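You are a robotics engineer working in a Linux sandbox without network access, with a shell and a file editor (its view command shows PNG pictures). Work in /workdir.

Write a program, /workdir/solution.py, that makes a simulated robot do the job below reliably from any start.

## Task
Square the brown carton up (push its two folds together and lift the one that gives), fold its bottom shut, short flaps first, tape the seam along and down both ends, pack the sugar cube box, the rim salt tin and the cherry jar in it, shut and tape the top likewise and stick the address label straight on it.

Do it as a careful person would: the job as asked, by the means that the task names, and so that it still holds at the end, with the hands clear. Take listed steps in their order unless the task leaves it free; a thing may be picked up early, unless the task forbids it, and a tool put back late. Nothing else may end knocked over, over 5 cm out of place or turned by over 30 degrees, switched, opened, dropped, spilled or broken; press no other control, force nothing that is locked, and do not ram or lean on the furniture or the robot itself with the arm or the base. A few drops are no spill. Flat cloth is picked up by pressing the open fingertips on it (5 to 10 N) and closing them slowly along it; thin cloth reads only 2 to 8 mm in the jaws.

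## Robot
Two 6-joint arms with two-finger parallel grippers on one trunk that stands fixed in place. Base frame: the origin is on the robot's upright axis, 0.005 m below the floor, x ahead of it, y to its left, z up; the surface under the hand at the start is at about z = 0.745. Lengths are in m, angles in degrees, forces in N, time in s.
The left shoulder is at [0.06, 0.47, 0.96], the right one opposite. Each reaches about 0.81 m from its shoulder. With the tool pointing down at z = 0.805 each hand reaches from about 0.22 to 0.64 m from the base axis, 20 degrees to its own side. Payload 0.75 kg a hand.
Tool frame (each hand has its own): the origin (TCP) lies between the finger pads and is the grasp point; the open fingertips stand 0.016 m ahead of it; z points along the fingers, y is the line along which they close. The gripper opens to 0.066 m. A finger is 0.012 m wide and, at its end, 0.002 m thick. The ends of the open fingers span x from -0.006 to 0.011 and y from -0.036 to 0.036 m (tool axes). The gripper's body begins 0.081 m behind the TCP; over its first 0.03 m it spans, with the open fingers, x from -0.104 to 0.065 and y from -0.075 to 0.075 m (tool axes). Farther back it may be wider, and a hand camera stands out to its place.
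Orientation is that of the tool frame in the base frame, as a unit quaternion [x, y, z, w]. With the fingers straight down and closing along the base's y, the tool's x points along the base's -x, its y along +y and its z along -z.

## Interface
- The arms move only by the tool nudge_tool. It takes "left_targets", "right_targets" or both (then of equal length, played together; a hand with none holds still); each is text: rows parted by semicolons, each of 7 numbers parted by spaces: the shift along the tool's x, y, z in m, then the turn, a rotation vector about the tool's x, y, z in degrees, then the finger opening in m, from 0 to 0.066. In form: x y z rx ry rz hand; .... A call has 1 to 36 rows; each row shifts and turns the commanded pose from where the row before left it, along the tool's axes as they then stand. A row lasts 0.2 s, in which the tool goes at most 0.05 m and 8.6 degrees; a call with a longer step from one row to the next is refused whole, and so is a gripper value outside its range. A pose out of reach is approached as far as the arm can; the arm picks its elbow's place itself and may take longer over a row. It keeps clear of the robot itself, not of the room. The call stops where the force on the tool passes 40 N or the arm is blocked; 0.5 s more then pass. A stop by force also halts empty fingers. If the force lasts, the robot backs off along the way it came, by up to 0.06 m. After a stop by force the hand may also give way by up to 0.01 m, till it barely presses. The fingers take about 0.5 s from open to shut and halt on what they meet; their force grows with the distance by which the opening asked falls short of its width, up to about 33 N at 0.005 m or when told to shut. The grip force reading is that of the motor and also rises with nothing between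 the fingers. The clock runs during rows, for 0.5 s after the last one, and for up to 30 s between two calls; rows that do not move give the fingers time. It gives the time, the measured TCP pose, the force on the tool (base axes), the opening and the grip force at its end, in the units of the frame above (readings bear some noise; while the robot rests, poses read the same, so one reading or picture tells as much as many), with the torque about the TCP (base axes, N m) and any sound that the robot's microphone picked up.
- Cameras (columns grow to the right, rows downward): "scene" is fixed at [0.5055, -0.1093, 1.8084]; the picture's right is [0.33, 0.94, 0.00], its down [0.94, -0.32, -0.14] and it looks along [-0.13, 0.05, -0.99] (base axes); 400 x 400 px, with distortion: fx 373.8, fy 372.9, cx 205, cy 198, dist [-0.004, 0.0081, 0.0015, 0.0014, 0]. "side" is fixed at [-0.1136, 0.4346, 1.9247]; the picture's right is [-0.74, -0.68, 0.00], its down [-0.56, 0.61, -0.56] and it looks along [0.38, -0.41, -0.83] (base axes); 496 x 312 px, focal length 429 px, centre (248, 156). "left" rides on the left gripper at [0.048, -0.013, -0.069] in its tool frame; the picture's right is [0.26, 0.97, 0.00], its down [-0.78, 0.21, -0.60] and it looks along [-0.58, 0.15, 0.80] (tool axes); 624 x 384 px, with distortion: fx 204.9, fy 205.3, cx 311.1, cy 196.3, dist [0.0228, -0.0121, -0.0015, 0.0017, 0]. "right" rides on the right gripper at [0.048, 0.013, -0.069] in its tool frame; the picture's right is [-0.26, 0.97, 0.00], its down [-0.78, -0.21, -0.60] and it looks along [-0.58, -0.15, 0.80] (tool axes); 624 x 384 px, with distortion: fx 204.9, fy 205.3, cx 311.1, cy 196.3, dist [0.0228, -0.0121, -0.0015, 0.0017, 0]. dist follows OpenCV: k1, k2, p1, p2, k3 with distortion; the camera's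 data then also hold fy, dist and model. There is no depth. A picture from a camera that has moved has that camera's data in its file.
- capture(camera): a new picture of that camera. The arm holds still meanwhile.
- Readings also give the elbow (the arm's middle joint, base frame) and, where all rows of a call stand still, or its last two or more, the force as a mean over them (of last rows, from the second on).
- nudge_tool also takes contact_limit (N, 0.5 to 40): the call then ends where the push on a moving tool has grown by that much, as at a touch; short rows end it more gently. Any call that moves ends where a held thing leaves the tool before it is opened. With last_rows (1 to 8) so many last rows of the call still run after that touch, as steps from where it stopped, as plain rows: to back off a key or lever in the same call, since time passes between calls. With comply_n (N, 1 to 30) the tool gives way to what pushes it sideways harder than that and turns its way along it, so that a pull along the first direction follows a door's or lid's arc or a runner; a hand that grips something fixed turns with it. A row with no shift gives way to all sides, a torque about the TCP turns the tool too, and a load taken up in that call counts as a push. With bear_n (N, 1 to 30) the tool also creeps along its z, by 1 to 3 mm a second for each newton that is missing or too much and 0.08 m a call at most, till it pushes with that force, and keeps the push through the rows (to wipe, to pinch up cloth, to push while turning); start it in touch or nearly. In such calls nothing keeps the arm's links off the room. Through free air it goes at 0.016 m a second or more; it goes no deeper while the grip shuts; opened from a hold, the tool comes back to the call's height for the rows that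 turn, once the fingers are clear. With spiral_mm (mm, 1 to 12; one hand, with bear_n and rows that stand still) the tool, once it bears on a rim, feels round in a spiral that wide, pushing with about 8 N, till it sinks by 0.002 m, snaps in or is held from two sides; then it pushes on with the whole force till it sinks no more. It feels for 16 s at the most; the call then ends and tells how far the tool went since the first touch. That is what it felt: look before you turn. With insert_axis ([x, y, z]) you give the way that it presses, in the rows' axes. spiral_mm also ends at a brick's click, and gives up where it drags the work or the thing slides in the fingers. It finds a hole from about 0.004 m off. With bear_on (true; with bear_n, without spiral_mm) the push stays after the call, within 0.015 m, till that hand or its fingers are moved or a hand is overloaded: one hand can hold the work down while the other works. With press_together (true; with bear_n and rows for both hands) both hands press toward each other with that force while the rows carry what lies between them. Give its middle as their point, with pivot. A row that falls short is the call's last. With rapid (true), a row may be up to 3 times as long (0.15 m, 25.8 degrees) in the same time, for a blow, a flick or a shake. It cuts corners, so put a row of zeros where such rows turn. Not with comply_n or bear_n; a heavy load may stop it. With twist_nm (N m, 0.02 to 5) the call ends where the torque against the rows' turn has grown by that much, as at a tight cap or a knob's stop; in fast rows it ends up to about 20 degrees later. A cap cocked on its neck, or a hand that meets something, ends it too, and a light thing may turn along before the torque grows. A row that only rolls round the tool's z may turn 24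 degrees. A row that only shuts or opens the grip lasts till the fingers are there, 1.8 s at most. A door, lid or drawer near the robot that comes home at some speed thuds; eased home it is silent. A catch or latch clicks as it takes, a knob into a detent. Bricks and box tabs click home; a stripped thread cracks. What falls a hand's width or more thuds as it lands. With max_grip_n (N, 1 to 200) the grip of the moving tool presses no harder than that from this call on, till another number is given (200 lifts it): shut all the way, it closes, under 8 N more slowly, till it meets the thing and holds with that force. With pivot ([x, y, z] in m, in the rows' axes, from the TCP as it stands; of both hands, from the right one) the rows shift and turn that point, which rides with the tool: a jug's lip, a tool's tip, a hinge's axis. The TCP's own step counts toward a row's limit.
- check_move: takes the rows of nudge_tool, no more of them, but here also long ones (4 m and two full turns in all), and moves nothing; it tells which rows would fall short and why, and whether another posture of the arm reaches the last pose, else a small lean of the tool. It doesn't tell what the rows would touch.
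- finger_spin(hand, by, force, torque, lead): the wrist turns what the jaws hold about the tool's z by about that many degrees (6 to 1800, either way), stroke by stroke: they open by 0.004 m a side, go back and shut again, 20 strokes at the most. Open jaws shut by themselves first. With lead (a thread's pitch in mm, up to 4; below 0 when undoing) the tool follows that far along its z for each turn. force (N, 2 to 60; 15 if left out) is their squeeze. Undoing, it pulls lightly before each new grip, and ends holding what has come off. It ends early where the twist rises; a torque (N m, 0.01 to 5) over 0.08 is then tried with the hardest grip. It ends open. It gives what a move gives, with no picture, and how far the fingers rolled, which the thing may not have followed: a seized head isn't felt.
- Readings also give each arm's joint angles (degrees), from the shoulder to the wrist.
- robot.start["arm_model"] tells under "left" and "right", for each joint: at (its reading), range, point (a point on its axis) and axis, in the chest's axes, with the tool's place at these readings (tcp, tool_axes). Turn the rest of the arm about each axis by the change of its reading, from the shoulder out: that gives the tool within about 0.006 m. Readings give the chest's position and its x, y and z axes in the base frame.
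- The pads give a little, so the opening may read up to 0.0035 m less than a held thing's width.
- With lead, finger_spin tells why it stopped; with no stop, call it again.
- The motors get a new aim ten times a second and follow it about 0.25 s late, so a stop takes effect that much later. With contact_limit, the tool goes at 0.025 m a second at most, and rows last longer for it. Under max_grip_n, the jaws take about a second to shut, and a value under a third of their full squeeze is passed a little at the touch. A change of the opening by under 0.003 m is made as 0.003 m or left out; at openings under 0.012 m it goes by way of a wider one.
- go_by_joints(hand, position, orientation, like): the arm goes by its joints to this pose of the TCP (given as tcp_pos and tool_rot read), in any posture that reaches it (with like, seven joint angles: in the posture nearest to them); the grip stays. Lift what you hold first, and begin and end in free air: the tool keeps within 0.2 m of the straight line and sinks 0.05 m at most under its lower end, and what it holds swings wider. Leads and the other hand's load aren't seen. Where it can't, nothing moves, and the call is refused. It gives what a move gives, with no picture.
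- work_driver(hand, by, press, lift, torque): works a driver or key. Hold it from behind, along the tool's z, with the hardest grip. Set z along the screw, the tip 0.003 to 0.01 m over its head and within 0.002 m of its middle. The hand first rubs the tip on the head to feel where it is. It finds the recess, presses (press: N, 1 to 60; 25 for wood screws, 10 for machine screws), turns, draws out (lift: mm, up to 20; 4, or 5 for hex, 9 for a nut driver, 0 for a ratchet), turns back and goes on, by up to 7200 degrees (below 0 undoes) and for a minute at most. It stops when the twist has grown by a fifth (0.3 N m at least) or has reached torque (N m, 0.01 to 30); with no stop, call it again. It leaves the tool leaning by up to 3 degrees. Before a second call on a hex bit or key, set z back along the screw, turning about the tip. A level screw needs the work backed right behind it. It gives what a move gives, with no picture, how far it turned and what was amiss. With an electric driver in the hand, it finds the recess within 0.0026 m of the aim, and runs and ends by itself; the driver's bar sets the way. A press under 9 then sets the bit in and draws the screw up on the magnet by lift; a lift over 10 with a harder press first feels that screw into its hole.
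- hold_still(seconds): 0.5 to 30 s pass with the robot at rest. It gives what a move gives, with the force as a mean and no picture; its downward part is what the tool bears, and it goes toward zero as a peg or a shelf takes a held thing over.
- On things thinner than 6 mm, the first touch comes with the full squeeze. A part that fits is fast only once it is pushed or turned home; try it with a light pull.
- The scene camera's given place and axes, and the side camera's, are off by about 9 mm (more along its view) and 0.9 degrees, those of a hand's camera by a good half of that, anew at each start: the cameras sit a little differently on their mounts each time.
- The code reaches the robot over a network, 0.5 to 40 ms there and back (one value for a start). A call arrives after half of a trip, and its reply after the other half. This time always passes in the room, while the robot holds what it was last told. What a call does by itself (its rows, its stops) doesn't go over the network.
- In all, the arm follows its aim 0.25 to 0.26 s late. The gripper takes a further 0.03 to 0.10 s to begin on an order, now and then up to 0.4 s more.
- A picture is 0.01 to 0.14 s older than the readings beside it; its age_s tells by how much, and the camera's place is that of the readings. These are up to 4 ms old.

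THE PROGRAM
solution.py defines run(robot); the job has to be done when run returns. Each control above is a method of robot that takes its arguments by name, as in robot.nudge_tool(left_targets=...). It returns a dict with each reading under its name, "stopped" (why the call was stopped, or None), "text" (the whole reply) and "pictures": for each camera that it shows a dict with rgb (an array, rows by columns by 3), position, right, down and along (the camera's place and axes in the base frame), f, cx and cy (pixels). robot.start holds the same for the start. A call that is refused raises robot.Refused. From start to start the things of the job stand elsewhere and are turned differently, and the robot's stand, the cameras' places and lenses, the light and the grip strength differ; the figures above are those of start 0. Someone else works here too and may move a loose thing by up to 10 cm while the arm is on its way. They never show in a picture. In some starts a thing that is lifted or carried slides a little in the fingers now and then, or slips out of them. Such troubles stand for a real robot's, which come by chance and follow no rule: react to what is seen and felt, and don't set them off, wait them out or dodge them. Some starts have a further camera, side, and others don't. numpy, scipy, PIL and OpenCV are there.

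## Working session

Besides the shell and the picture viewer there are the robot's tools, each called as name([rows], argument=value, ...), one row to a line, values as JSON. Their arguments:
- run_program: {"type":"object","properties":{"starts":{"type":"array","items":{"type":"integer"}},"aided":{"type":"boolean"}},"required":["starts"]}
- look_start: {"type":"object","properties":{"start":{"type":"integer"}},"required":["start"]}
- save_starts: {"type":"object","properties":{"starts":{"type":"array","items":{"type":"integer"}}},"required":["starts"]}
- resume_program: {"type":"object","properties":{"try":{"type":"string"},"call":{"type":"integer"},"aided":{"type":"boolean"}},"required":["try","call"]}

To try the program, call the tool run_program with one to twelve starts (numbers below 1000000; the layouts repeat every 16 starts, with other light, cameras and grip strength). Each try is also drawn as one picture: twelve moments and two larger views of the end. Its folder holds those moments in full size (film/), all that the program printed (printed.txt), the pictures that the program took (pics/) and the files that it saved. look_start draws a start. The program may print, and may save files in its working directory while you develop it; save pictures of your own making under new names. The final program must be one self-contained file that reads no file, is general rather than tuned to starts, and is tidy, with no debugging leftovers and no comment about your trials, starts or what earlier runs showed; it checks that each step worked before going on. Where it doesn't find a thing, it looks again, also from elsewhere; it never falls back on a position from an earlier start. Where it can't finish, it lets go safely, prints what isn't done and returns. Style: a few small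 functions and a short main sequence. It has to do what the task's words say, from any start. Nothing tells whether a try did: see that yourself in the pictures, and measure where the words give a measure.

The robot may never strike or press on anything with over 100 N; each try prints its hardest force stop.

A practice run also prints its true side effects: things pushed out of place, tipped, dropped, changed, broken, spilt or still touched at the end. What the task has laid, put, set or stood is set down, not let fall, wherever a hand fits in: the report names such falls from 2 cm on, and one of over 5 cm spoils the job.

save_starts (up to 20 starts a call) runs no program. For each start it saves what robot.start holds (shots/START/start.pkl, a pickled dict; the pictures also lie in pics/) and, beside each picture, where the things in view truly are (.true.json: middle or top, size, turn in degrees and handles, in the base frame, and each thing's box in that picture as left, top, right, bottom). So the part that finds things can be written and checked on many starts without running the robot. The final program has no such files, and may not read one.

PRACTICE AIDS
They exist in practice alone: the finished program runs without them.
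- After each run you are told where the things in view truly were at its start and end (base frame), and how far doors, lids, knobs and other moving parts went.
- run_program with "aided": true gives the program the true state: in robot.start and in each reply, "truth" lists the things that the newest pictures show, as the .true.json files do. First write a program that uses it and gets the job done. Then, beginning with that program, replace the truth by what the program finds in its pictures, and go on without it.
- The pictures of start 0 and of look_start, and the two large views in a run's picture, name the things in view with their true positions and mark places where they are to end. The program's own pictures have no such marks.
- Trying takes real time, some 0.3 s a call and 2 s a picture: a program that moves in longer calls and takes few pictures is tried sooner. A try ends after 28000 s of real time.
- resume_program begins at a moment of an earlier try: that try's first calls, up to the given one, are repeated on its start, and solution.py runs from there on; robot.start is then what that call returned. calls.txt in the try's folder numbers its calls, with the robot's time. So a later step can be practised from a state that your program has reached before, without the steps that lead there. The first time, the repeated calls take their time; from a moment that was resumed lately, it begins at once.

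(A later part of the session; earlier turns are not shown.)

```bash
cd /workdir && cat src/40_carton.py src/45_flaps.py
```

```text
# ---------------------------------------------------------------- squaring and turning the carton

ACROSS, ASLANT = (-82, -74, -90, -66, -98), (-48, -56, -40, -64)


def at_left_fold(flat, dip, z, lean=0):
    return flat @ shift(0, 0.125, z) @ turn(Y, -lean) @ tips((0, 0, 0), -90, dip)


def at_left_wall(flat, angle):
    """The fingertips on their way up the left wall when that has risen by an angle, the far one leading at first."""
    height, dip, lead = (np.interp(angle, (52, 70, 90, 116), row) for row in ((0.014, 0.045, 0.078, 0.078), (77, 62, 45, 36), (1, 0.7, 0, 0)))
    point = (0.012, 0.119, 0.0035) + height * heading(-90, -angle) + 0.005 * heading(90, angle - 90)
    return flat @ shift(*point) @ turn(Y, -28 * lead) @ tips((0, 0, 0), -90, dip, 35 * lead) @ shift(y=-0.015)


def astride_fold(flat, angle, inward=0.0, swivel=80):
    """The open hand with one finger against the right fold and the other over the top wall, when the fold is open by an angle.

    While the carton is nearly flat the hand swivels, so that the finger's hard side pushes rather than its pad.
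    Later it tilts the other finger clear, so that the corner does not wedge between the two."""
    swivel, tilt = np.interp(angle, (25, 55), (swivel, 0)), np.interp(angle, (50, 76, 108, 120), (12, 19, 19, 13))
    cos, sin, _ = heading(angle)
    y = -0.12 - (0.17 - inward) * cos + min(0.002 - 0.0035 * sin, (0.01 * cos - 0.0035) / sin) - 0.0067 * np.sin(np.radians(swivel))
    return flat @ tips((0, y, max((0.17 - inward) * sin - 0.006, 0.003)), 90 - swivel, 90 - tilt, 90) @ shift(y=OPEN / 2)


def meet_folds(rig, flat, gap, swivel, dip=77, lean=0):
    """Sets the left fingers down at a gap from the flat carton's left fold and pushes it nearly there.

    Gives the pose in which it would touch them."""
    left, right = rig.arms
    left.grip, right.grip = 0.03 - 0.0008 * lean, OPEN
    stops = [at_left_fold(flat @ shift(y=gap), dip, z, lean) for z in (0.03, 0.012, 0)]
    meets = [astride_fold(flat @ shift(0, y, z), 2, 0, swivel) for y, z in ((-0.014, 0.025), (-0.014, 0.006), (-0.014, 0), (gap - 0.009, 0))]
    rig.enter({left: stops, right: meets})
    rig.move({left: stops[1:2], right: meets[1:2]}, step=0.007)
    for arm in rig.arms:
        rig.touch_table(arm)
    rig.move({right: meets[2:]}, step=0.007)
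    return flat @ shift(y=gap)


def slide_flat(rig, flat, end, gap, lean, dip, x):
    """Slides the flat carton over the table, held lightly by its folds."""
    left, right = rig.arms
    rig.fill(apply(flat.pose @ shift(y=gap - 0.009 - AMPLE), flat.points[flat.points[:, 1] > 0]))
    for share in (0.5, 1):
        rig.fill(apply(between(flat.pose, end, share), 0.92 * flat.points))
    start, end = meet_folds(rig, flat.pose @ shift(x), gap, 0, dip, lean), end @ shift(x)
    rig.feel({left: -1e-6 * start[:3, 1], right: 0.002 * start[:3, 1]}, 14, 0.003)
    rig.move({left: [at_left_fold(end, 77, 0.0015)], right: [end @ inverse(start) @ right.aim]}, step=0.005, degrees=2)
    rig.move({right: [astride_fold(end, 4, -0.015, 0)]}, step=0.006)


def lift_fold(rig, flat):
    """Pushes the flat carton's folds together, ever harder, and lifts the right one till it gives. Gives the effort that it took."""
    left, right = rig.arms

    def reach(*stages):
        rig.move({right: [astride_fold(flat, *stage) for stage in stages]}, step=0.004)
        return np.linalg.norm(apply(left.pose, (0, 0, 0.016)) - apply(right.pose, (0, -OPEN / 2, 0.008)))

    width = reach((2, 0.012))
    for effort in (1, 1.35, 1.7, 2):
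        if reach((8, 0.025 * effort), (14, 0.025 * effort), (22, 0.015 * effort), (32, 0.01 * effort)) < width - 0.005:
            return effort
    reach((3, 0.008), (3, -0.015))
    raise Failed("the fold did not give")


def bend_past_square(rig, flat):
    """Leans the walls over as far as they go, so that they spring back to square."""
    left, right = rig.arms
    rig.fill(apply(flat @ shift(y=0.119) @ turn(X, 45), grid(span(UNFOLDED, 0.035), np.arange(0.02, 0.171, 0.025), [0])))
    rig.bear(right, 6)
    rig.move({left: [left.aim @ shift(z=-0.02), flat @ tips((0, 0.27, 0.2), -90, 40)]}, step=0.02)
    rig.move({right: [astride_fold(flat, angle) for angle in (120, 126, 132, 137, 137, 137)]}, step=0.008)
    right.push = np.zeros(3)
    rig.move({right: [astride_fold(flat @ shift(z=0.0004 * (135 - angle)), angle) for angle in range(135, 84, -10)]}, step=0.008)


def open_flat(rig, flat, x, away):
    """Opens the flat carton into a square tube, which slides `away` to the right meanwhile. Gives the tube's pose."""
    left, right = rig.arms
    flat = meet_folds(rig, flat @ shift(x), 0.009, 80)
    end = flat @ shift(y=-away)
    rig.fill(apply(flat @ shift(-x), grid((-UNFOLDED, UNFOLDED), np.linspace(-0.25, 0.05, 7), (0.01, 0.06, 0.11))))
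    rig.stand(apply(end @ shift(-x), ring(0.07, 0, count=4)))
    effort = lift_fold(rig, flat)
    rig.move({left: [flat @ turn(Y, -lean, (-0.015, 0, 0)) @ at_left_fold(np.eye(4), 77, 0) for lean in (0, 28)],
              right: [astride_fold(flat, *stage) for stage in ((44, 0.006 * effort), (50, 0.005 * effort))]}, step=0.006, degrees=3.5)
    stages = [(between(flat, end, (angle - 52) / 64), angle) for angle in range(52, 117, 8)]
    rig.move({left: [at_left_wall(*stage) for stage in stages], right: [astride_fold(*stage) for stage in stages]}, step=0.007, degrees=3.5)
    bend_past_square(rig, end)
    return end @ shift(-x) @ turn(Z, -90)


def lay_out(cell):
    """Brings the flat carton to where both hands have room to open it. Gives the way to open it there."""
    flat, things, aways = cell.carton, cell.besides(cell.carton), (0.03, 0.06, 0.09, 0.12)

    def holds(end):
        return itertools.product([flat], [end], (0.009, 0.035, 0.06, 0.09), (0, 15, 28), (77, 98), (0, -0.035, 0.035))

    def open_the_carton(rig, end, away):
        open_flat(rig, end, 0, away)
        rig.also(slide_flat, holds(end))

    for least in (0.006, 0.001, -0.003, -0.006):
        cell.locate(flat)
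        way = possible(cell, open_flat, itertools.product([flat.pose], (0, -0.025, 0.025), aways), things, least)
        if way:
            return way
        end, _ = make_room(cell, open_the_carton, itertools.product(work_places(flat, (5, 15, -5)), aways[1:3]))
        perform(cell, slide_flat, holds(end), things)
        flat.pose = end
    raise Failed("the flat carton does not slide")


def square_up(cell):
    """Opens the flat carton into a tube that lies on its side."""
    flat = cell.carton
    tube = cell.locate(Carton(open_flat(cell, *lay_out(cell)), 90, UNFOLDED, UNFOLDED), flat)
    require(tube is not flat and abs(tube.skew) < 15, "the carton did not open")


def carry(rig, holds, frames, grips, squeeze):
    """Presses the carton between the hands and takes it through some frames, taking up at the second what it has given.

    `holds` gives the hands' routes at a gap from it."""
    left, right = rig.arms
    left.grip, right.grip = grips
    rig.enter(holds(frames, 0.024))
    gap, free = 0.007, np.inf
    for frame, count in zip(frames, (21, 7)):
        along = frame[:3, 0]
        rig.move(holds([frame], gap), step=0.007, degrees=4)
        free = rig.feel({left: 0.001 * along, right: -0.001 * along}, count, squeeze, free)
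        gap = (right.aim - holds([frame], 0)[right][0])[:3, 3] @ along
    rig.move(holds(frames[2:], gap), step=0.007, degrees=4)
    rig.move(holds(frames[-1:], 0.028), step=0.007)


def roll_over(rig, carton, goal, spot, high, aside):
    """Lifts the carton between the fingertips, rolls it over a little aside of `goal` and sets it down as that.

    The end walls are held at a spot (y, z) of the carton. The right hand rolls it, and the left is only a pivot."""
    left, right = rig.arms
    rig.stand(apply(goal.pose, goal.corners * 0.6))
    rolls = [Carton(shift(y=aside) @ goal.pose, angle, *carton.ends) for angle in np.linspace(carton.roll, goal.roll, 13)]
    stages = [(carton, 0), (carton, 0.012), (carton, high), (rolls[0], high), *((stage, 0.018) for stage in (*rolls, goal)), (goal, -0.001)]
    frames = [shift(z=lift) @ stage.frame for stage, lift in stages]
    for frame in (between(*frames[2:4], 0.5), *frames[3:]):
        rig.fill(apply(frame @ inverse(carton.stance), carton.points), 0.004)

    def holds(frames, gap):
        half = np.array([LONG + gap, 0.0008 * carton.skew, 0])
        middle = np.r_[np.radians(carton.skew) * spot[0], spot]
        rolled = [frame @ tips(middle + half, 180, 0, 180) for frame in frames]
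        return {left: [tips(apply(frame, middle - half), yaw_of(frame), 9) for frame in frames],
                right: [pose @ turn(Y, -8 * pose[2, 0], (0, 0, 0.016)) for pose in rolled]}

    carry(rig, holds, frames, *((0, 0.022), 0.0075) if SHUT in carton.ends else ((0, OPEN), 0.0065))


def slide(rig, carton, end, corner, dip, aslant):
    """Slides the standing carton over the table, held by its end walls, or by two corners once it is upright."""
    left, right = rig.arms
    route = [between(carton.pose, end, share) for share in np.linspace(0, 1, 5)]
    rig.stand(apply(end, carton.corners * 0.6))
    rig.fill(np.vstack([apply(pose, carton.points) for pose in route[1:]]))
    diagonal = turn(Z, -np.degrees(np.arctan2(corner * WIDE, LONG)))

    def by_walls(frames, gap):
        return {left: [frame @ tips((-LONG - gap, 0, 0.03), 0, dip) for frame in frames],
                right: [frame @ tips((LONG + gap + 0.006, 0, 0.03), 0, 112) for frame in frames]}

    def by_corners(frames, gap):
        def astride(yaw, dip):
            point = (-LONG, corner * WIDE, 0.03) + OPEN / 2 * heading(corner * (yaw - 90))
            return shift(-gap) @ inverse(diagonal) @ tips(point, -corner * yaw, dip)

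        return {left: [frame @ astride(aslant, dip) for frame in frames], right: [frame @ turn(Z, 180) @ astride(aslant, 57 - aslant / 2) for frame in frames]}

    middles = [shift(z=carton.stance[2, 3]) @ pose for pose in route]
    if carton.ends[0] == SHUT:
        carry(rig, by_corners, [middle @ diagonal for middle in middles], (OPEN, OPEN), 0.008)
    else:
        carry(rig, by_walls, middles, (0, OPEN), 0.007 if SHUT in carton.ends else 0.0035)


def work_places(carton, yaws):
    """Places for the carton between the two arms, the handiest first."""
    return around(place(0.38, -0.18, carton.pose[2, 3], yaws[0]), np.arange(-0.06, 0.13, 0.02), span(0.125, 0.025), np.subtract(yaws, yaws[0]))


def stand_on_end(cell):
    """Stands the tube up with its bottom flaps on top."""
    def stand_it_up(rig, carton, goal, *way):
        room_to_crease(rig, goal)
        roll_over(rig, carton, goal, *way)

    carton = cell.carton
    goals = [Carton(pose, 0, *carton.ends) for pose in work_places(carton, ACROSS)]
    way = make_room(cell, stand_it_up, itertools.product([carton], goals, [(0.012, 0.03)], (0.02, 0.09), (0, -0.05)))
    roll_over(cell, *way)
    require(cell.locate(way[1], carton) is way[1], "the carton did not roll over")


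def turn_upright(cell):
    """Rolls the carton over onto its taped bottom."""
    def ways(carton):
        return [(carton, Carton(carton.pose, 180 * side, *carton.ends), (0.006 * side, -0.036), 0.02, aside)
                for aside in (0, -0.04) for side in (1, -1) if side * carton.roll >= 0]

    def turn_it_over(rig, carton):
        room_to_crease(rig, Carton(carton.pose, 0, SHUT, UNFOLDED))
        rig.also(roll_over, ways(carton))

    carton = bring_carton(cell, ACROSS, turn_it_over)
    _, goal, *_ = perform(cell, roll_over, ways(carton), cell.besides(carton))
    carton = cell.locate(*(Carton(goal.pose, roll, *goal.ends) for roll in (0, goal.roll / 2)))
    require(not carton.roll and not cell.shows(TAPED), "the carton did not roll over")
    cell.carton = Carton(carton.pose, 0, SHUT, UNFOLDED)


# ---------------------------------------------------------------- folding the flaps

def on_flap(inward, angle, reach, along, gap):
    """A point a gap outside the flap that folds along `inward`, when that is folded by an angle."""
    cos, sin = np.cos(np.radians(angle)), np.sin(np.radians(angle))
    hinge = -inward * (0.122, 0.087, 0) + Z * (0.056 if inward[1] else 0.0515) + along * np.abs(np.cross(Z, inward))
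    return hinge + reach * (sin * inward + cos * Z) + gap * (sin * Z - cos * inward)


def crease_short_flaps(rig, frame, fold, roll):
    """Folds both short flaps in by an angle and lets them spring back. With a roll, the right hand pushes with a pad."""
    left, right = rig.arms
    left.grip, right.grip = OPEN, 0.05 if roll else 0.0

    def left_tips(angle, gap):
        return tips(on_flap(X, angle, 0.064, 0, gap + 0.003), 0, np.interp(angle, (0, 30, 70), (3, 21, 55)))

    def right_tips(angle, gap):
        side = 0.002 if roll else np.interp(angle, (0, 90), (0.012, 0.003))
        return shift(-right.grip / 2) @ tips(on_flap(-X, angle, np.interp(angle, (0, 60), (0.068, 0.061)), 0, gap + side), 0, 90, roll)

    def routes(stages):
        return {left: [frame @ left_tips(*stage) for stage in stages], right: [frame @ right_tips(*stage) for stage in stages]}

    folding = routes([(0, 0.022), *((angle, 0) for angle in range(0, fold + 1, 10))])
    rig.enter(folding)
    rig.move(folding, step=0.008)
    rig.move(routes([(angle, 0) for angle in range(fold, fold // 3, -12)]), step=0.008)
    rig.move({left: [shift(z=0.01) @ left.aim @ shift(z=-0.06)], right: [shift(z=0.07) @ right.aim]}, step=0.02)


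def press_front_flap(rig, frame, along):
    """Presses the front flap down with the right hand, which begins at some place along it and ends clear of the left."""
    right = rig.right
    route = [frame @ tips(on_flap(Y, angle, np.interp(angle, (40, 70), (0.071, 0.062)), np.interp(angle, (70, 80), (along, 0.05)), gap),
                          90, np.interp(angle, (0, 60, 80, 90), (45, 60, 60, 80)))
             for angle, gap in ((0, 0.04), *((angle, 0.002) for angle in range(0, 91, 10)))]
    right.grip = 0.03
    rig.enter({right: route}, frame[2, 3] + 0.19)
    rig.move({right: route})


def press_back_flap(rig, frame):
    """Presses the back flap down with the left hand, which stays astride the seam and relieves the right."""
    left = rig.left
    route = [frame @ tips(on_flap(-Y, angle, 0.065, -0.048, gap), -28, 40) @ shift(y=-0.034)
             for angle, gap in ((25, 0.03), *((angle, 0.004) for angle in range(30, 91, 10)))]
    left.grip = OPEN
    rig.enter({left: route}, frame[2, 3] + 0.19)
    rig.move({left: route})
    rig.bear(left, 8)
    rig.rise(rig.right)


def fold_long_flaps(rig, frame):
    """Folds the long flaps over the short ones, which the right hand holds down meanwhile."""
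    left, right = rig.arms
    pinch = [frame @ shift(x, 0.087, 0.056) @ turn(X, angle) @ tips([0, 0, 0.06], 0, 12)
             for x, angle in ((-0.17, 0), *((-0.09, angle) for angle in range(0, 71, 10)))]
    wedge = [frame @ shift(0.065, y, z) @ turn(X, 30) @ tips([0, 0, 0], 0, 51, -90) @ shift(y=0.019)
             for y, z in ((0.027, 0.19), (0.027, 0.047), (0.013, 0.097), (0.013, 0.19))]
    left.grip, right.grip = 0.05, 0.036
    rig.enter({left: pinch}, frame[2, 3] + 0.1)
    rig.move({left: pinch[1:2]})
    rig.jaws(left, 0)
    rig.holds(left, 0.0005, 0.008, "flap")
    rig.enter({right: wedge}, frame[2, 3] + 0.19)
    rig.move({right: wedge[1:2]})
    rig.move({left: pinch[1:6]}, step=0.008, degrees=4)
    rig.move({right: wedge[2:]})
    rig.move({left: pinch[6:]}, step=0.008, degrees=4)
    press_front_flap(rig, frame, -0.07)
    rig.jaws(left, 0.02)
    rig.move({left: [left.aim @ shift(z=-0.07)]})
    press_back_flap(rig, frame)


def bring_carton(cell, yaws, work):
    """Slides the carton to the handiest place at one of these angles with room for some work on it, unless it has that.

    If one slide does not get it there, it is taken half of the way first."""
    carton = cell.carton

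    def ways(end, share):
        return [(carton, between(carton.pose, end, share), corner, dip, aslant)
                for corner in (1, -1) for dip, aslant in ((9, 45), (35, 45), (9, 25), (30, 25), (45, 30))]

    def work_on_the_carton(rig, end, share):
        rig.fill(apply(end, carton.points))
        work(rig, carton.at(end))
        rig.also(slide, ways(end, share))

    for least, worth in ((0.005, (0.015, 5)), (0.001, (0.008, 3)), *[(-0.003, (0.004, 2))] * 3):
        if min(yaws) - 6 < yaw_of(carton.pose) < max(yaws) + 6 and possible(cell, work, [(carton,)], cell.besides(carton), least):
            return carton
        try:
            end, share = make_room(cell, work_on_the_carton, itertools.product(work_places(carton, yaws), [1]))
        except Cramped:
            end, share = make_room(cell, work_on_the_carton, itertools.product(work_places(carton, yaws), [0.5]))
        if np.any(np.greater(apart(carton.pose, end), worth)):
            _, carton.pose, *_ = perform(cell, slide, ways(end, share), cell.besides(carton))
            cell.locate(carton)
    raise Failed("the carton does not slide")


def creasings(carton):
    """The options for each pass over the short flaps. An untaped carton gets a gentle one first."""
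    passes = ((30, (90, -90)), (110, [0]))[SHUT in carton.ends:]
    return [[(carton.frame, fold, roll) for roll in rolls] for fold, rolls in passes]


def room_to_crease(rig, carton):
    """Counts the room for creasing a carton that may come to stand a little turned."""
    for yaw in (4, -4):
        for options in creasings(carton.at(carton.pose @ turn(Z, yaw)))[::-1]:
            rig.also(crease_short_flaps, options)


def crease(cell):
    """Folds the short flaps at the carton's upper end."""
    carton = cell.carton
    for i in range(len(creasings(carton))):
        if not possible(cell, crease_short_flaps, creasings(carton)[i], cell.besides(carton), -0.001):
            bring_carton(cell, ACROSS, room_to_crease)
        perform(cell, crease_short_flaps, creasings(carton)[i], cell.besides(carton))
        cell.locate(carton)


def tapings(carton):
    return itertools.product([carton.frame], (118, 106), (0, 15, 30))


def room_to_tape(rig, *way):
    """Counts the room for taping with a gun that may droop in the fingers."""
    for droop in (22, 0):
        hold_gun(rig.right, inverse(GUN_GRASP) @ turn(Y, droop, GUN_PADS))
        run_tape(rig, *way)


def place_for_taping(cell):
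    """Brings the carton to where it can be shut, and taped even if the shutting shifts it a little."""
    def close(rig, carton):
        fold_long_flaps(rig, carton.frame)
        for stray in (np.eye(4), place(0.004, 0.012, 0, 4)):
            room_to_tape(rig, carton.frame @ stray, 106, 15)

    bring_carton(cell, ASLANT, close)


def shut(cell):
    """Folds the long flaps down; the left hand stays on them."""
    carton = cell.carton
    fold_long_flaps(cell, carton.frame)
    cell.locate(Carton(carton.pose, 0, carton.ends[0], SHUT), arms=[cell.right])


def flaps_down(left):
    """Whether the left hand bears on flaps that lie flat."""
    return left.push.any() and -0.009 < (left.pose - left.aim)[2, 3] < 0.012


def tape(cell):
    """Tapes the seam. Unless the flaps are held down where that can be done, the carton is first placed and shut anew."""
    carton, gun = cell.carton, cell.things["gun"]
    if not (flaps_down(cell.left) and possible(cell, room_to_tape, tapings(carton), cell.besides(carton, gun), -0.004)):
        cell.let_go(cell.left)
        cell.locate(carton)
        if cell.shows(TAPED):
            return
        place_for_taping(cell)
        press_front_flap(cell, carton.frame, 0.05)
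        press_back_flap(cell, carton.frame)
        cell.locate(carton, arms=[cell.right])
        require(flaps_down(cell.left), "the flaps do not go down")
    free(cell, gun, take_gun, lambda moved: [(moved,)])
    take_gun(cell, gun)
    perform(cell, run_tape, tapings(carton), cell.besides(carton, gun))
    cell.put_back(cell.right)
    cell.locate(carton)
    require(cell.shows(TAPED), "the tape is not on the seam")
```

```bash
cd /workdir && cat src/50_tape.py src/60_pack.py src/70_label.py
```

```text
# ---------------------------------------------------------------- the tape gun

GUN_GRASP = tips([-0.034, -0.019, 0.0186], 0, 56, 180)
GUN_PADS, GUN_HUB = (-0.033, 0, 0.022), ring(0.038, 0.053, 0.036, 0.008, 100)
GUN_BALLS = np.array([(0.01, 0, 0.029, 0), (-0.14, -0.019, 0.029, 0.018), (-0.1, -0.019, 0.029, 0.018), (0.11, -0.025, 0.029, 0.028),
                      (0.14, -0.051, 0.012, 0.013), (0.14, -0.051, 0.046, 0.013),
                      *((*point, 0.031) for point in ring(0.027, 0.029, 0.033, 0.008, 6))])
TAPED = [(line(-0.11, 0.11, 0, SHUT), line(-0.11, 0.11, y, SHUT), WARM, 0.25) for y in (-0.05, 0.05)]
ROLLER, ON_WALL, ON_TOP = shift(0.14, -0.051, 0.029), LONG + 0.0125, SHUT + 0.012


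def shove_gun(rig, gun, end, roll):
    """Slides the tape gun over the table by its handle."""
    right, grasp = rig.right, tips([-0.052, -0.019, 0.018], 0, 90, roll)
    rig.stand(apply(end, [(0.033, 0.008, 0), (-0.04, 0.008, 0)]))
    right.grip = 0.05
    rig.enter({right: [shift(z=0.15) @ gun.pose @ grasp, gun.pose @ grasp, end @ grasp]})
    rig.confirm(right, gun)
    rig.move({right: [gun.pose @ shift(z=0.05) @ grasp, gun.pose @ grasp]})
    rig.jaws(right, 0)
    rig.holds(right, 0.015, 0.028, gun.name)
    rig.move({right: [between(gun.pose, end, share) @ grasp for share in (0.5, 1)]}, step=0.008, degrees=2)
    rig.jaws(right, 0.05)
    rig.move({right: [shift(z=0.15) @ end @ grasp]}, step=0.02)


def hold_gun(arm, seat):
    """Notes that a hand holds the tape gun at a pose in the tool's frame."""
    arm.held, arm.load = seat, (0.42, np.c_[apply(seat, GUN_BALLS[:, :3]), GUN_BALLS[:, 3]])


def check_gun(rig):
    """Measures how the tape gun has slid and swung in the fingers, by the outline of its roll's red hub."""
    right = rig.right
    rig.holds(right, 0.015, 0.028, "tape gun")
    for view in rig.look(right):
        view.figure = np.clip((view.tone - view.camera.card) @ RED / 0.5, 0, 1.1)
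        fits = []
        for rough in (-10, 0, 10, 20):
            def seat(numbers):
                return inverse(GUN_GRASP) @ shift(*numbers[:3]) @ turn(Y, rough + numbers[3], GUN_PADS)

            numbers, hits = fit_edges([view], lambda trial: apply(right.pose @ seat(trial), GUN_HUB),
                                      np.array([0.01, 0.004, 0.01, 10]), (36, 24, 14, 8, 5, 4))
            fits.append((hits, seat(numbers * (1, 0, 1, 1))))
        hits, seat = max(fits, key=lambda fit: fit[0])
        require(hits > 14, "the tape gun has slipped in the fingers")
        hold_gun(right, seat)


def take_gun(rig, gun):
    """Lifts the tape gun by its handle, close to the roll."""
    right = rig.right
    right.grip = 0.045
    rig.enter({right: [gun.pose @ shift(-0.03, 0, 0.15) @ GUN_GRASP, gun.pose @ GUN_GRASP]})
    rig.confirm(right, gun)
    rig.move({right: [gun.pose @ shift(z=0.07) @ GUN_GRASP, gun.pose @ GUN_GRASP]})
    rig.settle(right)
    rig.jaws(right, 0)
    rig.holds(right, 0.015, 0.028, gun.name)
    right.taken = right.q
    hold_gun(right, inverse(GUN_GRASP))
    rig.move({right: [gun.pose @ shift(z=0.09) @ GUN_GRASP]}, step=0.008)
    check_gun(rig)


def return_gun(cell):
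    gun = cell.things["gun"]
    cell.find(gun, [], gun.pose[:3, 3], 0.1, [cell.right])
    if np.any(np.greater(apart(gun.pose, cell.gun_home), (0.025, 12))):
        perform(cell, remove, removals(gun, cell.gun_home), cell.besides(gun))
        gun.pose = cell.gun_home
        cell.confirm(cell.right, gun)


def roller_at(frame, seat, x, z, angle, push_x=0.0, push_z=0.0):
    """The hand's pose that has the gun's roller at (x, z) of the carton with its handle at an angle from the way it goes,
    allowing for how the grip gives under the roller's push."""
    handle = -heading(0, angle)
    roller = shift(x, 0, z)
    roller[:3, :3] = np.column_stack([-handle, np.cross(Y, handle), -Y])
    hand, push = roller @ inverse(seat @ ROLLER), np.array([push_x, 0, push_z])
    pads = apply(hand, (0, 0, 0.012))
    return frame @ shift(*0.002 * push) @ turn(hand[:3, 0], 20 * np.cross(roller[:3, 3] - pads, push) @ hand[:3, 0], pads) @ hand


def run_tape(rig, frame, angle, aside):
    """Rolls tape up the far end wall, along the seam and down the near one, and cuts it, while the left hand holds the carton."""
    left, right = rig.arms
    low = max(0.015, ROBOT_BASE[1][2] - 0.031 - frame[2, 3])
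    onto = [(0.16, 0.12, 100), (0.155, 0.012, angle), (ON_WALL, 0.012, angle)]
    up = [(ON_WALL, 0.012, angle, -4.5), (ON_WALL, 0.048, angle, -4.5), (ON_WALL, ON_TOP, angle - 8, -3),
          (0.095, ON_TOP, 84, 0, -6), (0.06, ON_TOP, 80, 0, -6)]
    along = [(-0.122, ON_TOP, 80, 0, -6), (-0.122, ON_TOP, 78), (-0.13, ON_TOP, 45), (-0.141, 0.064, 25), (-0.142, 0.04, 22),
             (-ON_WALL, 0.04, 22, 4.5), (-ON_WALL, low, 22, 4.5)]
    cut = [(-0.142, low, 40), (-0.15, 0, 65), (-0.165, -0.015, 75)]

    def route(stages):
        return [roller_at(frame, right.held, *stage) for stage in stages]

    rig.enter({right: route(onto + up + along + cut)})
    check_gun(rig)
    rig.move({right: route(onto)})
    rig.leave(0.1 * (right.goal[2] - PUSHING_ELBOW))
    rig.bear(left, 18)
    rig.move({right: route(up)}, step=0.005, degrees=2.5)
    rig.bear(left, 0)
    left.grip, beside = 0.0, frame @ tips([-0.03, 0.066, 0.06], -35, 32, -30)
    rig.move({left: [shift(z=0.025) @ left.aim, shift(z=0.02) @ beside, beside]})
    rig.bear(left, 22)
    rig.move({right: route(along)}, step=0.005, degrees=2.5)
    away = frame @ shift(*-0.075 * heading(-aside)) @ inverse(frame) @ route(cut)[-1]
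    rig.move({right: [*route(cut), away]}, step=0.006, degrees=3)
    rig.move({right: [shift(z=0.06) @ away, *route([(-0.17, 0.11, 75), (0.05, 0.12, 80)])]}, step=0.015)
    rig.bear(left, 0)
    rig.move({left: [shift(z=0.03) @ beside @ shift(z=-0.03)]})


# ---------------------------------------------------------------- the goods

SLOTS = {"sugar": (0.001, [(0, 76), (180, 76)]), "tin": (-0.081, [(0, 115), (180, 53)]), "jar": (0.082, [(180, 115), (0, 53)])}


def grasp_of(good, yaw, dip):
    return tips(0.013 * heading(yaw, dip) * (1, 1, 0) + (good.boxes[0, 1, 2] / 2 - 0.007) * Z, yaw, dip)


def bearings(good):
    """The directions from which a good fits between the fingers."""
    return range(0, 360, 30 if good.round else 180)


def reach_good(rig, arm, good, yaw, dip, hold, route, opening=OPEN):
    """Looks at a good from close by, in a posture that suits a route, and goes on to a hold on it."""
    arm.grip = OPEN
    rig.park(rig.arms[arm is rig.left])
    rig.enter({arm: [good.pose @ tips(0.12 * Z - 0.04 * heading(yaw), yaw, min(dip, 90)), good.pose @ hold, *route]})
    rig.confirm(arm, good)
    arm.grip = opening
    rig.move({arm: [good.pose @ hold @ shift(z=-0.055), good.pose @ hold]})


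def drag_good(rig, good, end, side, yaw, dip):
    """Slides a good over the table under the fingertips."""
    arm, (reach, _, height) = rig.arms[side], good.boxes[0, 1]
    poses, hold = [between(good.pose, end, share) for share in (0.25, 0.5, 0.75, 1)], tips(height * Z, yaw, dip)
    rig.fill(np.vstack([apply(pose, good.points) for pose in poses]))
    route = [pose @ hold for pose in poses]
    reach_good(rig, arm, good, yaw, dip, hold, route, 2 * reach - 0.03)
    rig.bear(arm, 6)
    rig.move({arm: route}, step=0.007, degrees=3)
    rig.bear(arm, 0)
    rig.move({arm: [shift(z=0.07) @ arm.aim]}, step=0.015)


def move_good(rig, good, end, side, yaw, dip, height=0.085):
    """Picks a good up, carries it at some height and sets it down."""
    arm, grasp, (length, width, _) = rig.arms[side], grasp_of(good, yaw, dip), 2 * good.boxes[0, 1]
    rig.stand([end[:3, 3]])

    def route():
        inward = 0.2 * (height - 0.085) * unit((arm.shoulder - good.pose[:3, 3]) * (1, 1, 0))
        return [pose @ grasp for pose in (shift(z=0.085) @ good.pose, shift(*inward + height * Z) @ good.pose, shift(z=height) @ end, end)]

    reach_good(rig, arm, good, yaw, dip, grasp, route())
    rig.settle(arm)
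    rig.jaws(arm, width - 0.014, 14)
    arm.taken = arm.q
    arm.load = 0.1, np.c_[apply(inverse(grasp), grid(np.array([0, -0.5, 0.5]) * (length - width), [0], [0.025])), [0.02] * 3]
    for pose in route():
        rig.holds(arm, width - 0.008, width + 0.006, good.name)
        rig.move({arm: [pose]}, step=0.012, degrees=4)
    arm.load = NO_LOAD
    rig.jaws(arm, width + 0.01)
    rig.move({arm: [shift(z=height) @ arm.aim]}, step=0.015)


def remove(rig, motion, *option):
    motion(rig, *option)


def removals(thing, end):
    """The motions, each with its option, that might take a loose thing to another place on the table."""
    if thing.name == "tape gun":
        return [(shove_gun, thing, end, roll) for roll in (0, 180)]
    turns, end = (0, -40, 40) if thing.round else (0, 180), alike(end, thing.pose)
    lifts = [(move_good, thing, end @ turn(Z, by), side, yaw, dip)
             for dip, yaw, side, by in itertools.product((90, 75, 62), bearings(thing), (0, 1), turns)]
    return lifts + [(drag_good, thing, end, side, yaw + 90, dip) for dip, yaw, side in itertools.product((90, 83), bearings(thing), (0, 1))]


def move_away(cell, thing, near, check, least=-0.004):
    """Moves a loose thing to the place nearest to a pose at which it passes a rehearsed check.

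    A good is kept within the left hand's reach if that can be done."""
    def move_it_away(rig, end):
        if thing.name != "tape gun":
            rig.leave(max(0.67 - np.hypot(*(end[:2, 3] - cell.left.shoulder[:2])), least + 0.001))
        rig.fill(apply(end, thing.points))
        rig.stand([end[:3, 3]])
        check(rig, thing.at(end))
        rig.also(remove, removals(thing, end))

    ends = around(near, span(0.21, 0.03), span(0.12, 0.03), [0] if thing.round else (0, -30, 30))
    end, = choose(cell, move_it_away, zip(ends), cell.besides(thing), least)
    _, _, turned, *_ = perform(cell, remove, removals(thing, end), cell.besides(thing), least)
    thing.pose = end if thing.round else turned
    for arm in cell.arms:
        if not arm.push.any():
            cell.park(arm)


def free(cell, thing, motion, options):
    """Slides a loose thing to where a motion can take it, unless it can as it lies."""
    if not possible(cell, motion, options(thing), cell.besides(thing), 0.003):
        move_away(cell, thing, thing.pose, lambda rig, moved: rig.also(motion, options(moved)))


def make_room(cell, motion, options):
    """Chooses an option for a motion of the carton. If all are cramped, the loose things that can be are moved out of the way."""
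    options, loose = list(options), [cell.things[name] for name in ("gun", *SLOTS) if name in cell.things]
    option = possible(cell, motion, options, cell.besides(cell.carton), 0.003)
    while not option:
        option = choose(cell, motion, options, cell.besides(cell.carton, *loose))
        least = min(0.005, rehearse(cell, motion, [option], [])[1] - 0.002)
        try:
            for thing in loose:
                if not possible(cell, motion, [option], [thing], least):
                    move_away(cell, thing, thing.pose, lambda rig, moved: rehearse(cell, motion, [option], [moved.grown()], least))
        except Cramped:
            loose.remove(thing)
            option = None
    return option


def pack(cell, name, least):
    """Puts a good in its place on the carton's floor."""
    carton, good, (x, leanings) = cell.carton, cell.things[name], SLOTS[name]
    walls = Thing("walls", None, [np.sort(np.array(box) * (side, side, 1), 0) for side in (-1, 1) for box in (
        [(0.122, -WIDE, 0), (LONG, WIDE, 0.196)], [(-LONG, 0.087, 0), (LONG, WIDE, 0.2)])], None).at(carton.pose)
    things = [*cell.besides(good, carton), walls]

    def ways(good):
        return [(good, carton.pose @ place(x, 0, 0.009, facing - yaw), side, yaw, dip, 0.23)
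                for (facing, dip), side, yaw in itertools.product(leanings, (1, 0), bearings(good))]

    if not possible(cell, move_good, ways(good), things, least):
        handy = place(0.3, 0.03, good.pose[2, 3], 0 if good.round else 90)
        move_away(cell, good, handy, lambda rig, moved: rig.also(move_good, ways(moved), things), least)
    perform(cell, move_good, ways(good), things)
    del cell.things[name]
    cell.locate(carton)


def pack_one(cell):
    """Packs the next good that can be got at. If none can, the carton is slid aside, and then the good itself."""
    def lifts(good):
        return itertools.product([good], [good.pose], (0, 1), bearings(good), (90, 75, 62))

    def stand_aside(rig, carton):
        require(carton.pose[1, 3] < -0.235, "the carton is near the goods")

    names = [name for name in SLOTS if name in cell.things]
    for (stage, least), name in itertools.product(enumerate((0.004, 0.004, 0.001, -0.004)), names):
        with contextlib.suppress(Cramped):
            if stage == 1:
                bring_carton(cell, ACROSS, stand_aside)
            if stage > 1:
                free(cell, cell.things[name], move_good, lifts)
            return pack(cell, name, least)
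    require(not names, "there is no room to take a good")


# ---------------------------------------------------------------- the label

LABEL = shift(-0.01, 0.04, SHUT)
LABELLED = [(*border(-0.067, 0.047, 0.002, 0.078, SHUT, 0.006), -WARM, 0.2)] * 2


def stick_label(rig, feeder, carton, roll):
    """Peels the label off its feeder with the left hand, and dabs it down on the carton with the right."""
    left, right = rig.arms
    pinch, spot = tips([-0.04, 0, 0.073], 0, 20, roll), carton.frame @ LABEL
    lay = [spot @ tips([x, 0, z], 0, 20, roll) for x, z in ((-0.02, 0.1), (-0.02, 0.055), (-0.034, 0.03), (-0.039, 0.012))]

    def dab(x):
        press = spot @ tips([x, 0, 0], 180, 80)
        rig.move({right: [shift(z=0.015) @ right.aim, shift(z=0.015) @ press, press]}, step=0.008)
        rig.bear(right, 8)
        rig.bear(right, 0)

    left.grip, right.grip = OPEN, 0.04
    rig.enter({left: [feeder.pose @ tips([-0.06, 0, 0.19], 0, 55, roll)]})
    rig.confirm(left, feeder)
    left.grip = 0.024
    approach = [feeder.pose @ shift(z=z) @ pinch @ shift(z=-back) for z, back in ((0.03, 0.05), (0, 0.04), (0, 0))]
    rig.enter({left: approach + lay}, feeder.pose[2, 3] + 0.24)
    for pose in approach[1:]:
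        rig.move({left: [pose]}, step=0.008)
        rig.avoid(left, carton)
    rig.jaws(left, 0)
    rig.move({left: [feeder.pose @ shift(x, 0, z) @ pinch for x, z in ((0, 0.015), (-0.02, 0.03), (-0.03, 0.08), (-0.03, 0.14))]}, step=0.006)
    rig.enter({right: [spot @ tips([x, 0, z], 180, 80) for x, z in ((0.09, 0.06), (0.047, 0), (-0.05, 0))]})
    rig.move({left: lay[:1]}, step=0.02)
    rig.move({left: lay[1:]}, step=0.006)
    for x in (0.047, 0.033, 0.019):
        dab(x)
    rig.jaws(left, 0.012)
    rig.move({left: [spot @ tips([x, 0, z], 0, 20, roll) for x, z in ((-0.08, 0.014), (-0.16, 0.05))]}, step=0.007)
    for x in (0.005, -0.009, -0.023, -0.037, -0.051):
        dab(x)
    rig.rise(left, right)


def label(cell):
    def ways(carton):
        return [(feeder, carton, roll) for roll in (90, -90)]

    def room_to_label(rig, carton):
        rig.also(stick_label, ways(carton), [thing for thing in rig.things if thing is not feeder])

    feeder = cell.things["feeder"]
    if not cell.shows(LABELLED):
        carton = bring_carton(cell, ASLANT, room_to_label)
        perform(cell, stick_label, ways(carton), cell.besides(feeder, carton))
        cell.locate(carton)
        require(cell.shows(LABELLED), "the label is not in its place")
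```

```bash
cd /workdir && cat tr.sh lg.sh fl.sh; sh tr.sh 122_start239 116 128; echo; sh tr.sh 120_start239 112 135; cat dev/rx.py; cat runs/121_start239/log.txt | cut -c1-220 | head -60
```

```text
cd /workdir; awk -v a=$2 -v b=$3 '$1>=a && $1<=b' runs/$1/trace.txt | grep -v "${V:-^$}" | sed 's/  */ /g; s/\[ /[/g; s/\. / /g; s/\.\]/]/g; s/ \]/]/g'
# lg.sh RUN from to : log between call numbers
cd /workdir; python3 - "$@" <<'P'
import sys,re,glob,os
r=glob.glob('runs/'+sys.argv[1].replace('_','_start'))[0]; a=int(sys.argv[2]) if len(sys.argv)>2 else 0; b=int(sys.argv[3]) if len(sys.argv)>3 else 99999; n=0
for l in open(r+'/log.txt'):
    m=re.search(r'(?:#|@ )(\d+)',l)
    if m: n=int(m[1])
    if not a<=n<=b or (os.environ.get('G') and not re.search(os.environ['G'],l)): continue
    l=re.sub(r' +',' ',l.strip()); l=re.sub(r'\b0\.','.',l).replace('[ ','[').replace('. ',' ').replace('.]',']').replace('carton(','(')
    l=re.sub(r'SAVED (\S+) @ \d+ (t \d+).*',r'=\1 \2',l); l=re.sub(r' \d+:(rip|snap)\S*','',l)
    if l: print(l[:int(os.environ.get('W',230))])
P
# fl.sh RUN : failures per start
cd /workdir; for D in runs/$1_start*; do echo -n "${D##*start}: "; grep -o "FAILED.*\|SAVED [a-z_]*[0-9]*\|Stopped because[^.]*\|#[0-9]* nudge_tool.\{20\}\|#[0-9]* go_by.\{30\}" $D/log.txt | sed "s/SAVED //; s/nudge_tool //; s/'//g; s/perform, //; s/choose, //g; s/place_for_taping/pl/; s/stand_on_end/st/; s/turn_upright/up/; s/square_up/sq/; s/survey37//; s/crease/cr/; s/pack_all/pk/" | tr '\n' ' ' | cut -c1-${W:-700}; echo; done
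118 reach l[419 -27 762] e[16.1 11.6 0.6] f[1 11 11] w30.0 r[385 -419 845] e[0.9 -6.2 0.6] f[-2 -7 -10] w66.1
120 open_flat l[400 -33 768] e[8.8 5.4 2.7] f[12 -13 -5] w29.4 r[372 -368 887] e[1.2 -2.5 1.2] f[-1 -4 -10] w66.1
125 open_flat l[417 -14 827] e[0.3 1.5 -1] f[-3 3 -3] w30.0 r[391 -267 937] e[-0.6 -1.1 -0.2] f[-3 -3 -2] w66.1

112 meet_folds r[380 -468 769] e[-1.5 -1.2 -0.9] f[-8 -1 2] w66.1
113 reach l[409 -34 760] e[6 4.2 -1.2] f[-10 21 9] w30.0 r[382 -452 769] e[-1.1 -6.2 -1.2] f[-12 -9 4] w66.1
115 reach l[418 -28 760] e[15.1 11.1 -1] f[-6 22 10] w30.0 r[385 -423 846] e[0.7 -7.6 0.7] f[-2 -10 -10] w66.1
118 reach l[417 -27 760] e[14.7 11.6 -1.1] f[-4 19 10] w30.0 r[385 -420 844] e[0.5 -6.8 0.3] f[-2 -8 -10] w66.1
120 open_flat l[399 -32 767] e[7.4 5.7 1.7] f[11 -14 -5] w29.4 r[373 -368 888] e[2.1 -2.4 2.3] f[3 -2 -7] w66.1
134 open_flat l[430 -4 828] e[0.6 1.1 -0.4] f[-6 4 -1] w30.0 r[392 -255 933] e[-0.3 -0.8 -0.1] f[-5 -3 -3] w66.1
_send=Rig.send
def send(s,paths,slowness=1,**o):
    fr=[x for x in traceback.extract_stack() if x.name=='open_flat']
    n=max(map(len,paths.values()))
    if isinstance(s,Cell) and fr and n>25 and len(paths)==2 and s.right.pose[2,3]>.87 and s.left.pose[2,3]<.8:
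        for i in range(0,n,2):
            ok=_send(s,{a:p[i:i+2] for a,p in paths.items()},slowness,**o)
            I=inverse(s.carton.pose)
            print(i,*['%s e%s f%s'%(a.side[0],((a.pose-a.aim)[:3,3]*1e3).round(),a.force.round()) for a in s.arms],np.degrees(s.right.reading).round())
            if i%4==0: fingers(s,'',*s.arms)
            if not ok or i>20: raise Failed('x')
        return True
    return _send(s,paths,slowness,**o)
Rig.send=send
def op(c): open_flat(c,c.carton.pose,0,.03)
def run(robot): steps(robot,"120_start239/loc92",op)
  touch l -0.7  touch r 0.7#114   reach r[-1. -7. -2.] err [-1. 15. -4.] yaw -0.6 th 2 fl 0 ? 0 0 | 0 ? 0 0
#116   reach r[ 2. -8.  0.] err [ 0. 22. 10.] yaw -0.6 th 13 fl 0 0 0 0 | 0 ? 0 0
#119   reach r[ 2. -5.  1.] err [ 0. 23.  1.] yaw -0.6 th 23 fl 0 0 0 0 | 0 ? 0 0
#121   open_f l[6. 6. 2.] r[ 2. -2.  2.] err [-10.  15.  -3.] yaw 0.4 th 47 fl 0 0 0 0 | 0 ? 0 0
0 l e[4. 3. 3.] f[-3. 11. -3.] r e[ 1. -2.  1.] f[ 1. -1. -8.] [ 12.   1. 125.  13.  49.  21.]
#123  roll 90 th 48 l[-182.  -60.   -3. -179.  -45.  -30.] f12 r[177.  57.  -8. 114.  71. -23.] f8 lag 5
2 l e[3. 2. 3.] f[-6. 16.  2.] r e[ 2. -2.  1.] f[  1.  -2. -10.] [ 12.   0. 125.  13.  49.  20.]
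4 l e[3. 2. 2.] f[-8. 19.  4.] r e[ 1. -2.  1.] f[ -0.  -1. -10.] [ 12.   0. 125.  13.  50.  19.]
#126  roll 90 th 46 l[-183.  -58.   -4. -173.  -43.  -28.] f21 r[179.  56.  -9. 115.  71. -22.] f10 lag 4
6 l e[3. 2. 2.] f[-6. 14.  7.] r e[ 1. -3. -0.] f[  0.  -1. -10.] [ 11.   0. 125.  13.  50.  18.]
8 l e[5. 2. 3.] f[-7. 17.  6.] r e[ 1. -4.  0.] f[ -1.  -2. -10.] [ 11.   0. 125.  13.  51.  17.]
#129  roll 90 th 45 l[-188.  -55.   -8. -172.  -40.  -29.] f19 r[179.  54.  -9. 116.  71. -20.] f11 lag 6
10 l e[ 5.  5. -1.] f[ 11. -14.  -6.] r e[ 2. -4.  1.] f[ -1.  -5. -10.] [ 12.  -0. 124.  14.  52.  15.]
12 l e[ 5.  6. -3.] f[ 10. -15.  -6.] r e[ 2. -5.  1.] f[-0. -4. -9.] [ 12.  -0. 123.  15.  54.  11.]
#132  roll 90 th 51 l[-180.  -57.   -7. -165.  -43.  -28.] f19 r[172.  61.  -9. 108.  79. -12.] f10 lag 11
14 l e[ 5.  6. -5.] f[ 10. -14.  -7.] r e[ 2. -4.  0.] f[-1. -4. -9.] [ 13.  -1. 122.  16.  55.  10.]
16 l e[ 4.  7. -6.] f[ 12. -14.  -7.] r e[ 1. -4.  0.] f[-1. -4. -9.] [ 14.  -1. 121.  18.  56.  10.]
#135  roll 90 th 62 l[-162.  -52.   -3. -150.  -38.  -26.] f20 r[158.  68.  -9.  95.  88.  -9.] f10 lag 11
18 l e[3. 2. 0.] f[-2.  1. -8.] r e[ 1. -3.  1.] f[-3. -4. -7.] [ 15.  -1. 121.  19.  56.  11.]
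20 l e[ 3.  2. -2.] f[-0.  2. -8.] r e[ 1. -4.  1.] f[-6. -6. -5.] [ 16.  -1. 120.  19.  56.  11.]
#138  roll 90 th 60 l[-151.  -33.    0. -142.  -22.  -26.] f8 r[151.  52. -11.  91.  80. -11.] f10 lag 6
22 l e[5. 1. 3.] f[-1.  4. -6.] r e[ 1. -4. -1.] f[-12.  -9.   2.] [ 17.  -1. 120.  20.  56.  12.]
FAILED x ['op', 'open_flat', 'move', 'move', 'play', 'play', 'send']
#140     err [-9.  8.  8.] yaw 0.4 th 62 fl 0 0 0 0 | 0 ? 0 0
SAVED fail @ 140 t 193 real 162
```

```bash
cd /workdir && grep -c "force" runs/1[12][0-9]_start*/log.txt | grep -v ':0' ; grep -h -i "stopped\|force" runs/116_*/log.txt runs/117_*/log.txt runs/120_*/log.txt | cut -c1-200 | head -40
```

```text
runs/114_start14/log.txt:4
runs/114_start15/log.txt:6
runs/114_start21/log.txt:2
runs/114_start31/log.txt:2
runs/115_start37/log.txt:2
runs/116_start20/log.txt:1
runs/116_start28/log.txt:25
runs/120_start229/log.txt:2
runs/120_start231/log.txt:3
runs/120_start236/log.txt:8
runs/120_start239/log.txt:9
runs/122_start239/log.txt:1
  #112 nudge_tool stopped in row 7 (right hand): the force on the tool passed its limit at 40 N (the readings are from after the stop); the commanded pose is now the measured one 
  #175 nudge_tool stopped in row 10 (left hand): the force on the tool passed its limit at 40 N (the readings are from after the stop); the commanded pose is now the measured one 
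  #178 nudge_tool stopped in row 5 (left hand): the force on the tool passed its limit at 41 N (the readings are from after the stop); the commanded pose is now the measured one 
  #181 nudge_tool stopped in row 8 (left hand): the force on the tool passed its limit at 40 N (the readings are from after the stop); the commanded pose is now the measured one 
  #184 nudge_tool stopped in row 8 (left hand): the force on the tool passed its limit at 40 N (the readings are from after the stop); the commanded pose is now the measured one 
  #218 nudge_tool stopped in row 10 (left hand): the force on the tool passed its limit at 40 N (the readings are from after the stop); the commanded pose is now the measured one 
  #221 nudge_tool stopped in row 5 (left hand): the force on the tool passed its limit at 40 N (the readings are from after the stop); the commanded pose is now the measured one 
  #224 nudge_tool stopped in row 8 (left hand): the force on the tool passed its limit at 40 N (the readings are from after the stop); the commanded pose is now the measured one 
  #227 nudge_tool stopped in row 8 (left hand): the force on the tool passed its limit at 40 N (the readings are from after the stop); the commanded pose is now the measured one 
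  #252 nudge_tool stopped in row 10 (left hand): the force on the tool passed its limit at 40 N (the readings are from after the stop); the commanded pose is now the measured one 
  #255 nudge_tool stopped in row 6 (left hand): the force on the tool passed its limit at 40 N (the readings are from after the stop); the commanded pose is now the measured one 
  #258 nudge_tool stopped in row 10 (left hand): the force on the tool passed its limit at 40 N (the readings are from after the stop); the commanded pose is now the measured one 
  #261 nudge_tool stopped in row 13 (left hand): the force on the tool passed its limit at 40 N (the readings are from after the stop); the commanded pose is now the measured one 
  #311 nudge_tool stopped in row 11 (left hand): the force on the tool passed its limit at 40 N (the readings are from after the stop); the commanded pose is now the measured one 
  #314 nudge_tool stopped in row 4 (right hand): the force on the tool passed its limit at 40 N (the readings are from after the stop); the commanded pose is now the measured one 
  #317 nudge_tool stopped in row 7 (left hand): the force on the tool passed its limit at 40 N (the readings are from after the stop); the commanded pose is now the measured one 
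  #337 nudge_tool stopped in row 11 (right hand): the force on the tool passed its limit at 40 N (the readings are from after the stop); the commanded pose is now the measured one 
  #340 nudge_tool stopped in row 6 (left hand): the force on the tool passed its limit at 40 N (the readings are from after the stop); the commanded pose is now the measured one 
  #343 nudge_tool stopped in row 6 (right hand): the force on the tool passed its limit at 40 N (the readings are from after the stop); the commanded pose is now the measured one 
  #346 nudge_tool stopped in row 6 (right hand): the force on the tool passed its limit at 40 N (the readings are from after the stop); the commanded pose is now the measured one 
  #371 nudge_tool stopped in row 11 (left hand): the force on the tool passed its limit at 40 N (the readings are from after the stop); the commanded pose is now the measured one 
  #374 nudge_tool stopped in row 6 (left hand): the force on the tool passed its limit at 40 N (the readings are from after the stop); the commanded pose is now the measured one 
  #475 nudge_tool stopped in row 10 (left hand): the force on the tool passed its limit at 41 N (the readings are from after the stop); the commanded pose is now the measured one 
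  #478 nudge_tool stopped in row 5 (left hand): the force on the tool passed its limit at 43 N (the readings are from after the stop); the commanded pose is now the measured one 
  #481 nudge_tool stopped in row 8 (left hand): the force on the tool passed its limit at 40 N (the readings are from after the stop); the commanded pose is now the measured one 
  #484 nudge_tool stopped in row 8 (left hand): the force on the tool passed its limit at 40 N (the readings are from after the stop); the commanded pose is now the measured one 
Stopped because a move was cut short. Not done: fold its bottom shut, tape the bottom, pack the goods, fold the top shut, tape the top, stick the label on, put the tape gun back.
Stopped because the sugar cube box has been moved. Not done: pack the goods, fold the top shut, tape the top, stick the label on, put the tape gun back.
Stopped because there is no room to run tape. Not done: tape the bottom, pack the goods, fold the top shut, tape the top, stick the label on, put the tape gun back.
  #458 nudge_tool stopped in row 9 (right hand): the held thing left the tool; the commanded pose is now the measured one 
  #660 nudge_tool stopped in row 4 (right hand): the force on the tool passed its limit at 40 N (the readings are from after the stop); the commanded pose is now the measured one 
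  #664 nudge_tool stopped in row 5 (right hand): the force on the tool passed its limit at 40 N (the readings are from after the stop); the commanded pose is now the measured one 
Stopped because there is no room to remove. Not done: put the tape gun back.
  touch l 0.4  touch r 1.7  #174 nudge_tool stopped in row 5 (right hand): the force on the tool passed its limit at 40 N (the readings are from after the stop); the commanded pose is now the measured
  #177 nudge_tool stopped in row 10 (right hand): the force on the tool passed its limit at 40 N (the readings are from after the stop); the commanded pose is now the measured one 
  #180 nudge_tool stopped in row 31 (right hand): the force on the tool passed its limit at 40 N (the readings are from after the stop); the commanded pose is now the measured one 
  #512 nudge_tool stopped in row 10 (right hand): the force on the tool passed its limit at 55 N (the readings are from after the stop); the commanded pose is now the measured one 
  #515 nudge_tool stopped in row 6 (right hand): the force on the tool passed its limit at 48 N (the readings are from after the stop); the commanded pose is now the measured one 
  #518 nudge_tool stopped in row 10 (right hand): the force on the tool passed its limit at 42 N (the readings are from after the stop); the commanded pose is now the measured one 
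  #521 nudge_tool stopped in row 11 (right hand): the force on the tool passed its limit at 43 N (the readings are from after the stop); the commanded pose is now the measured one 
```

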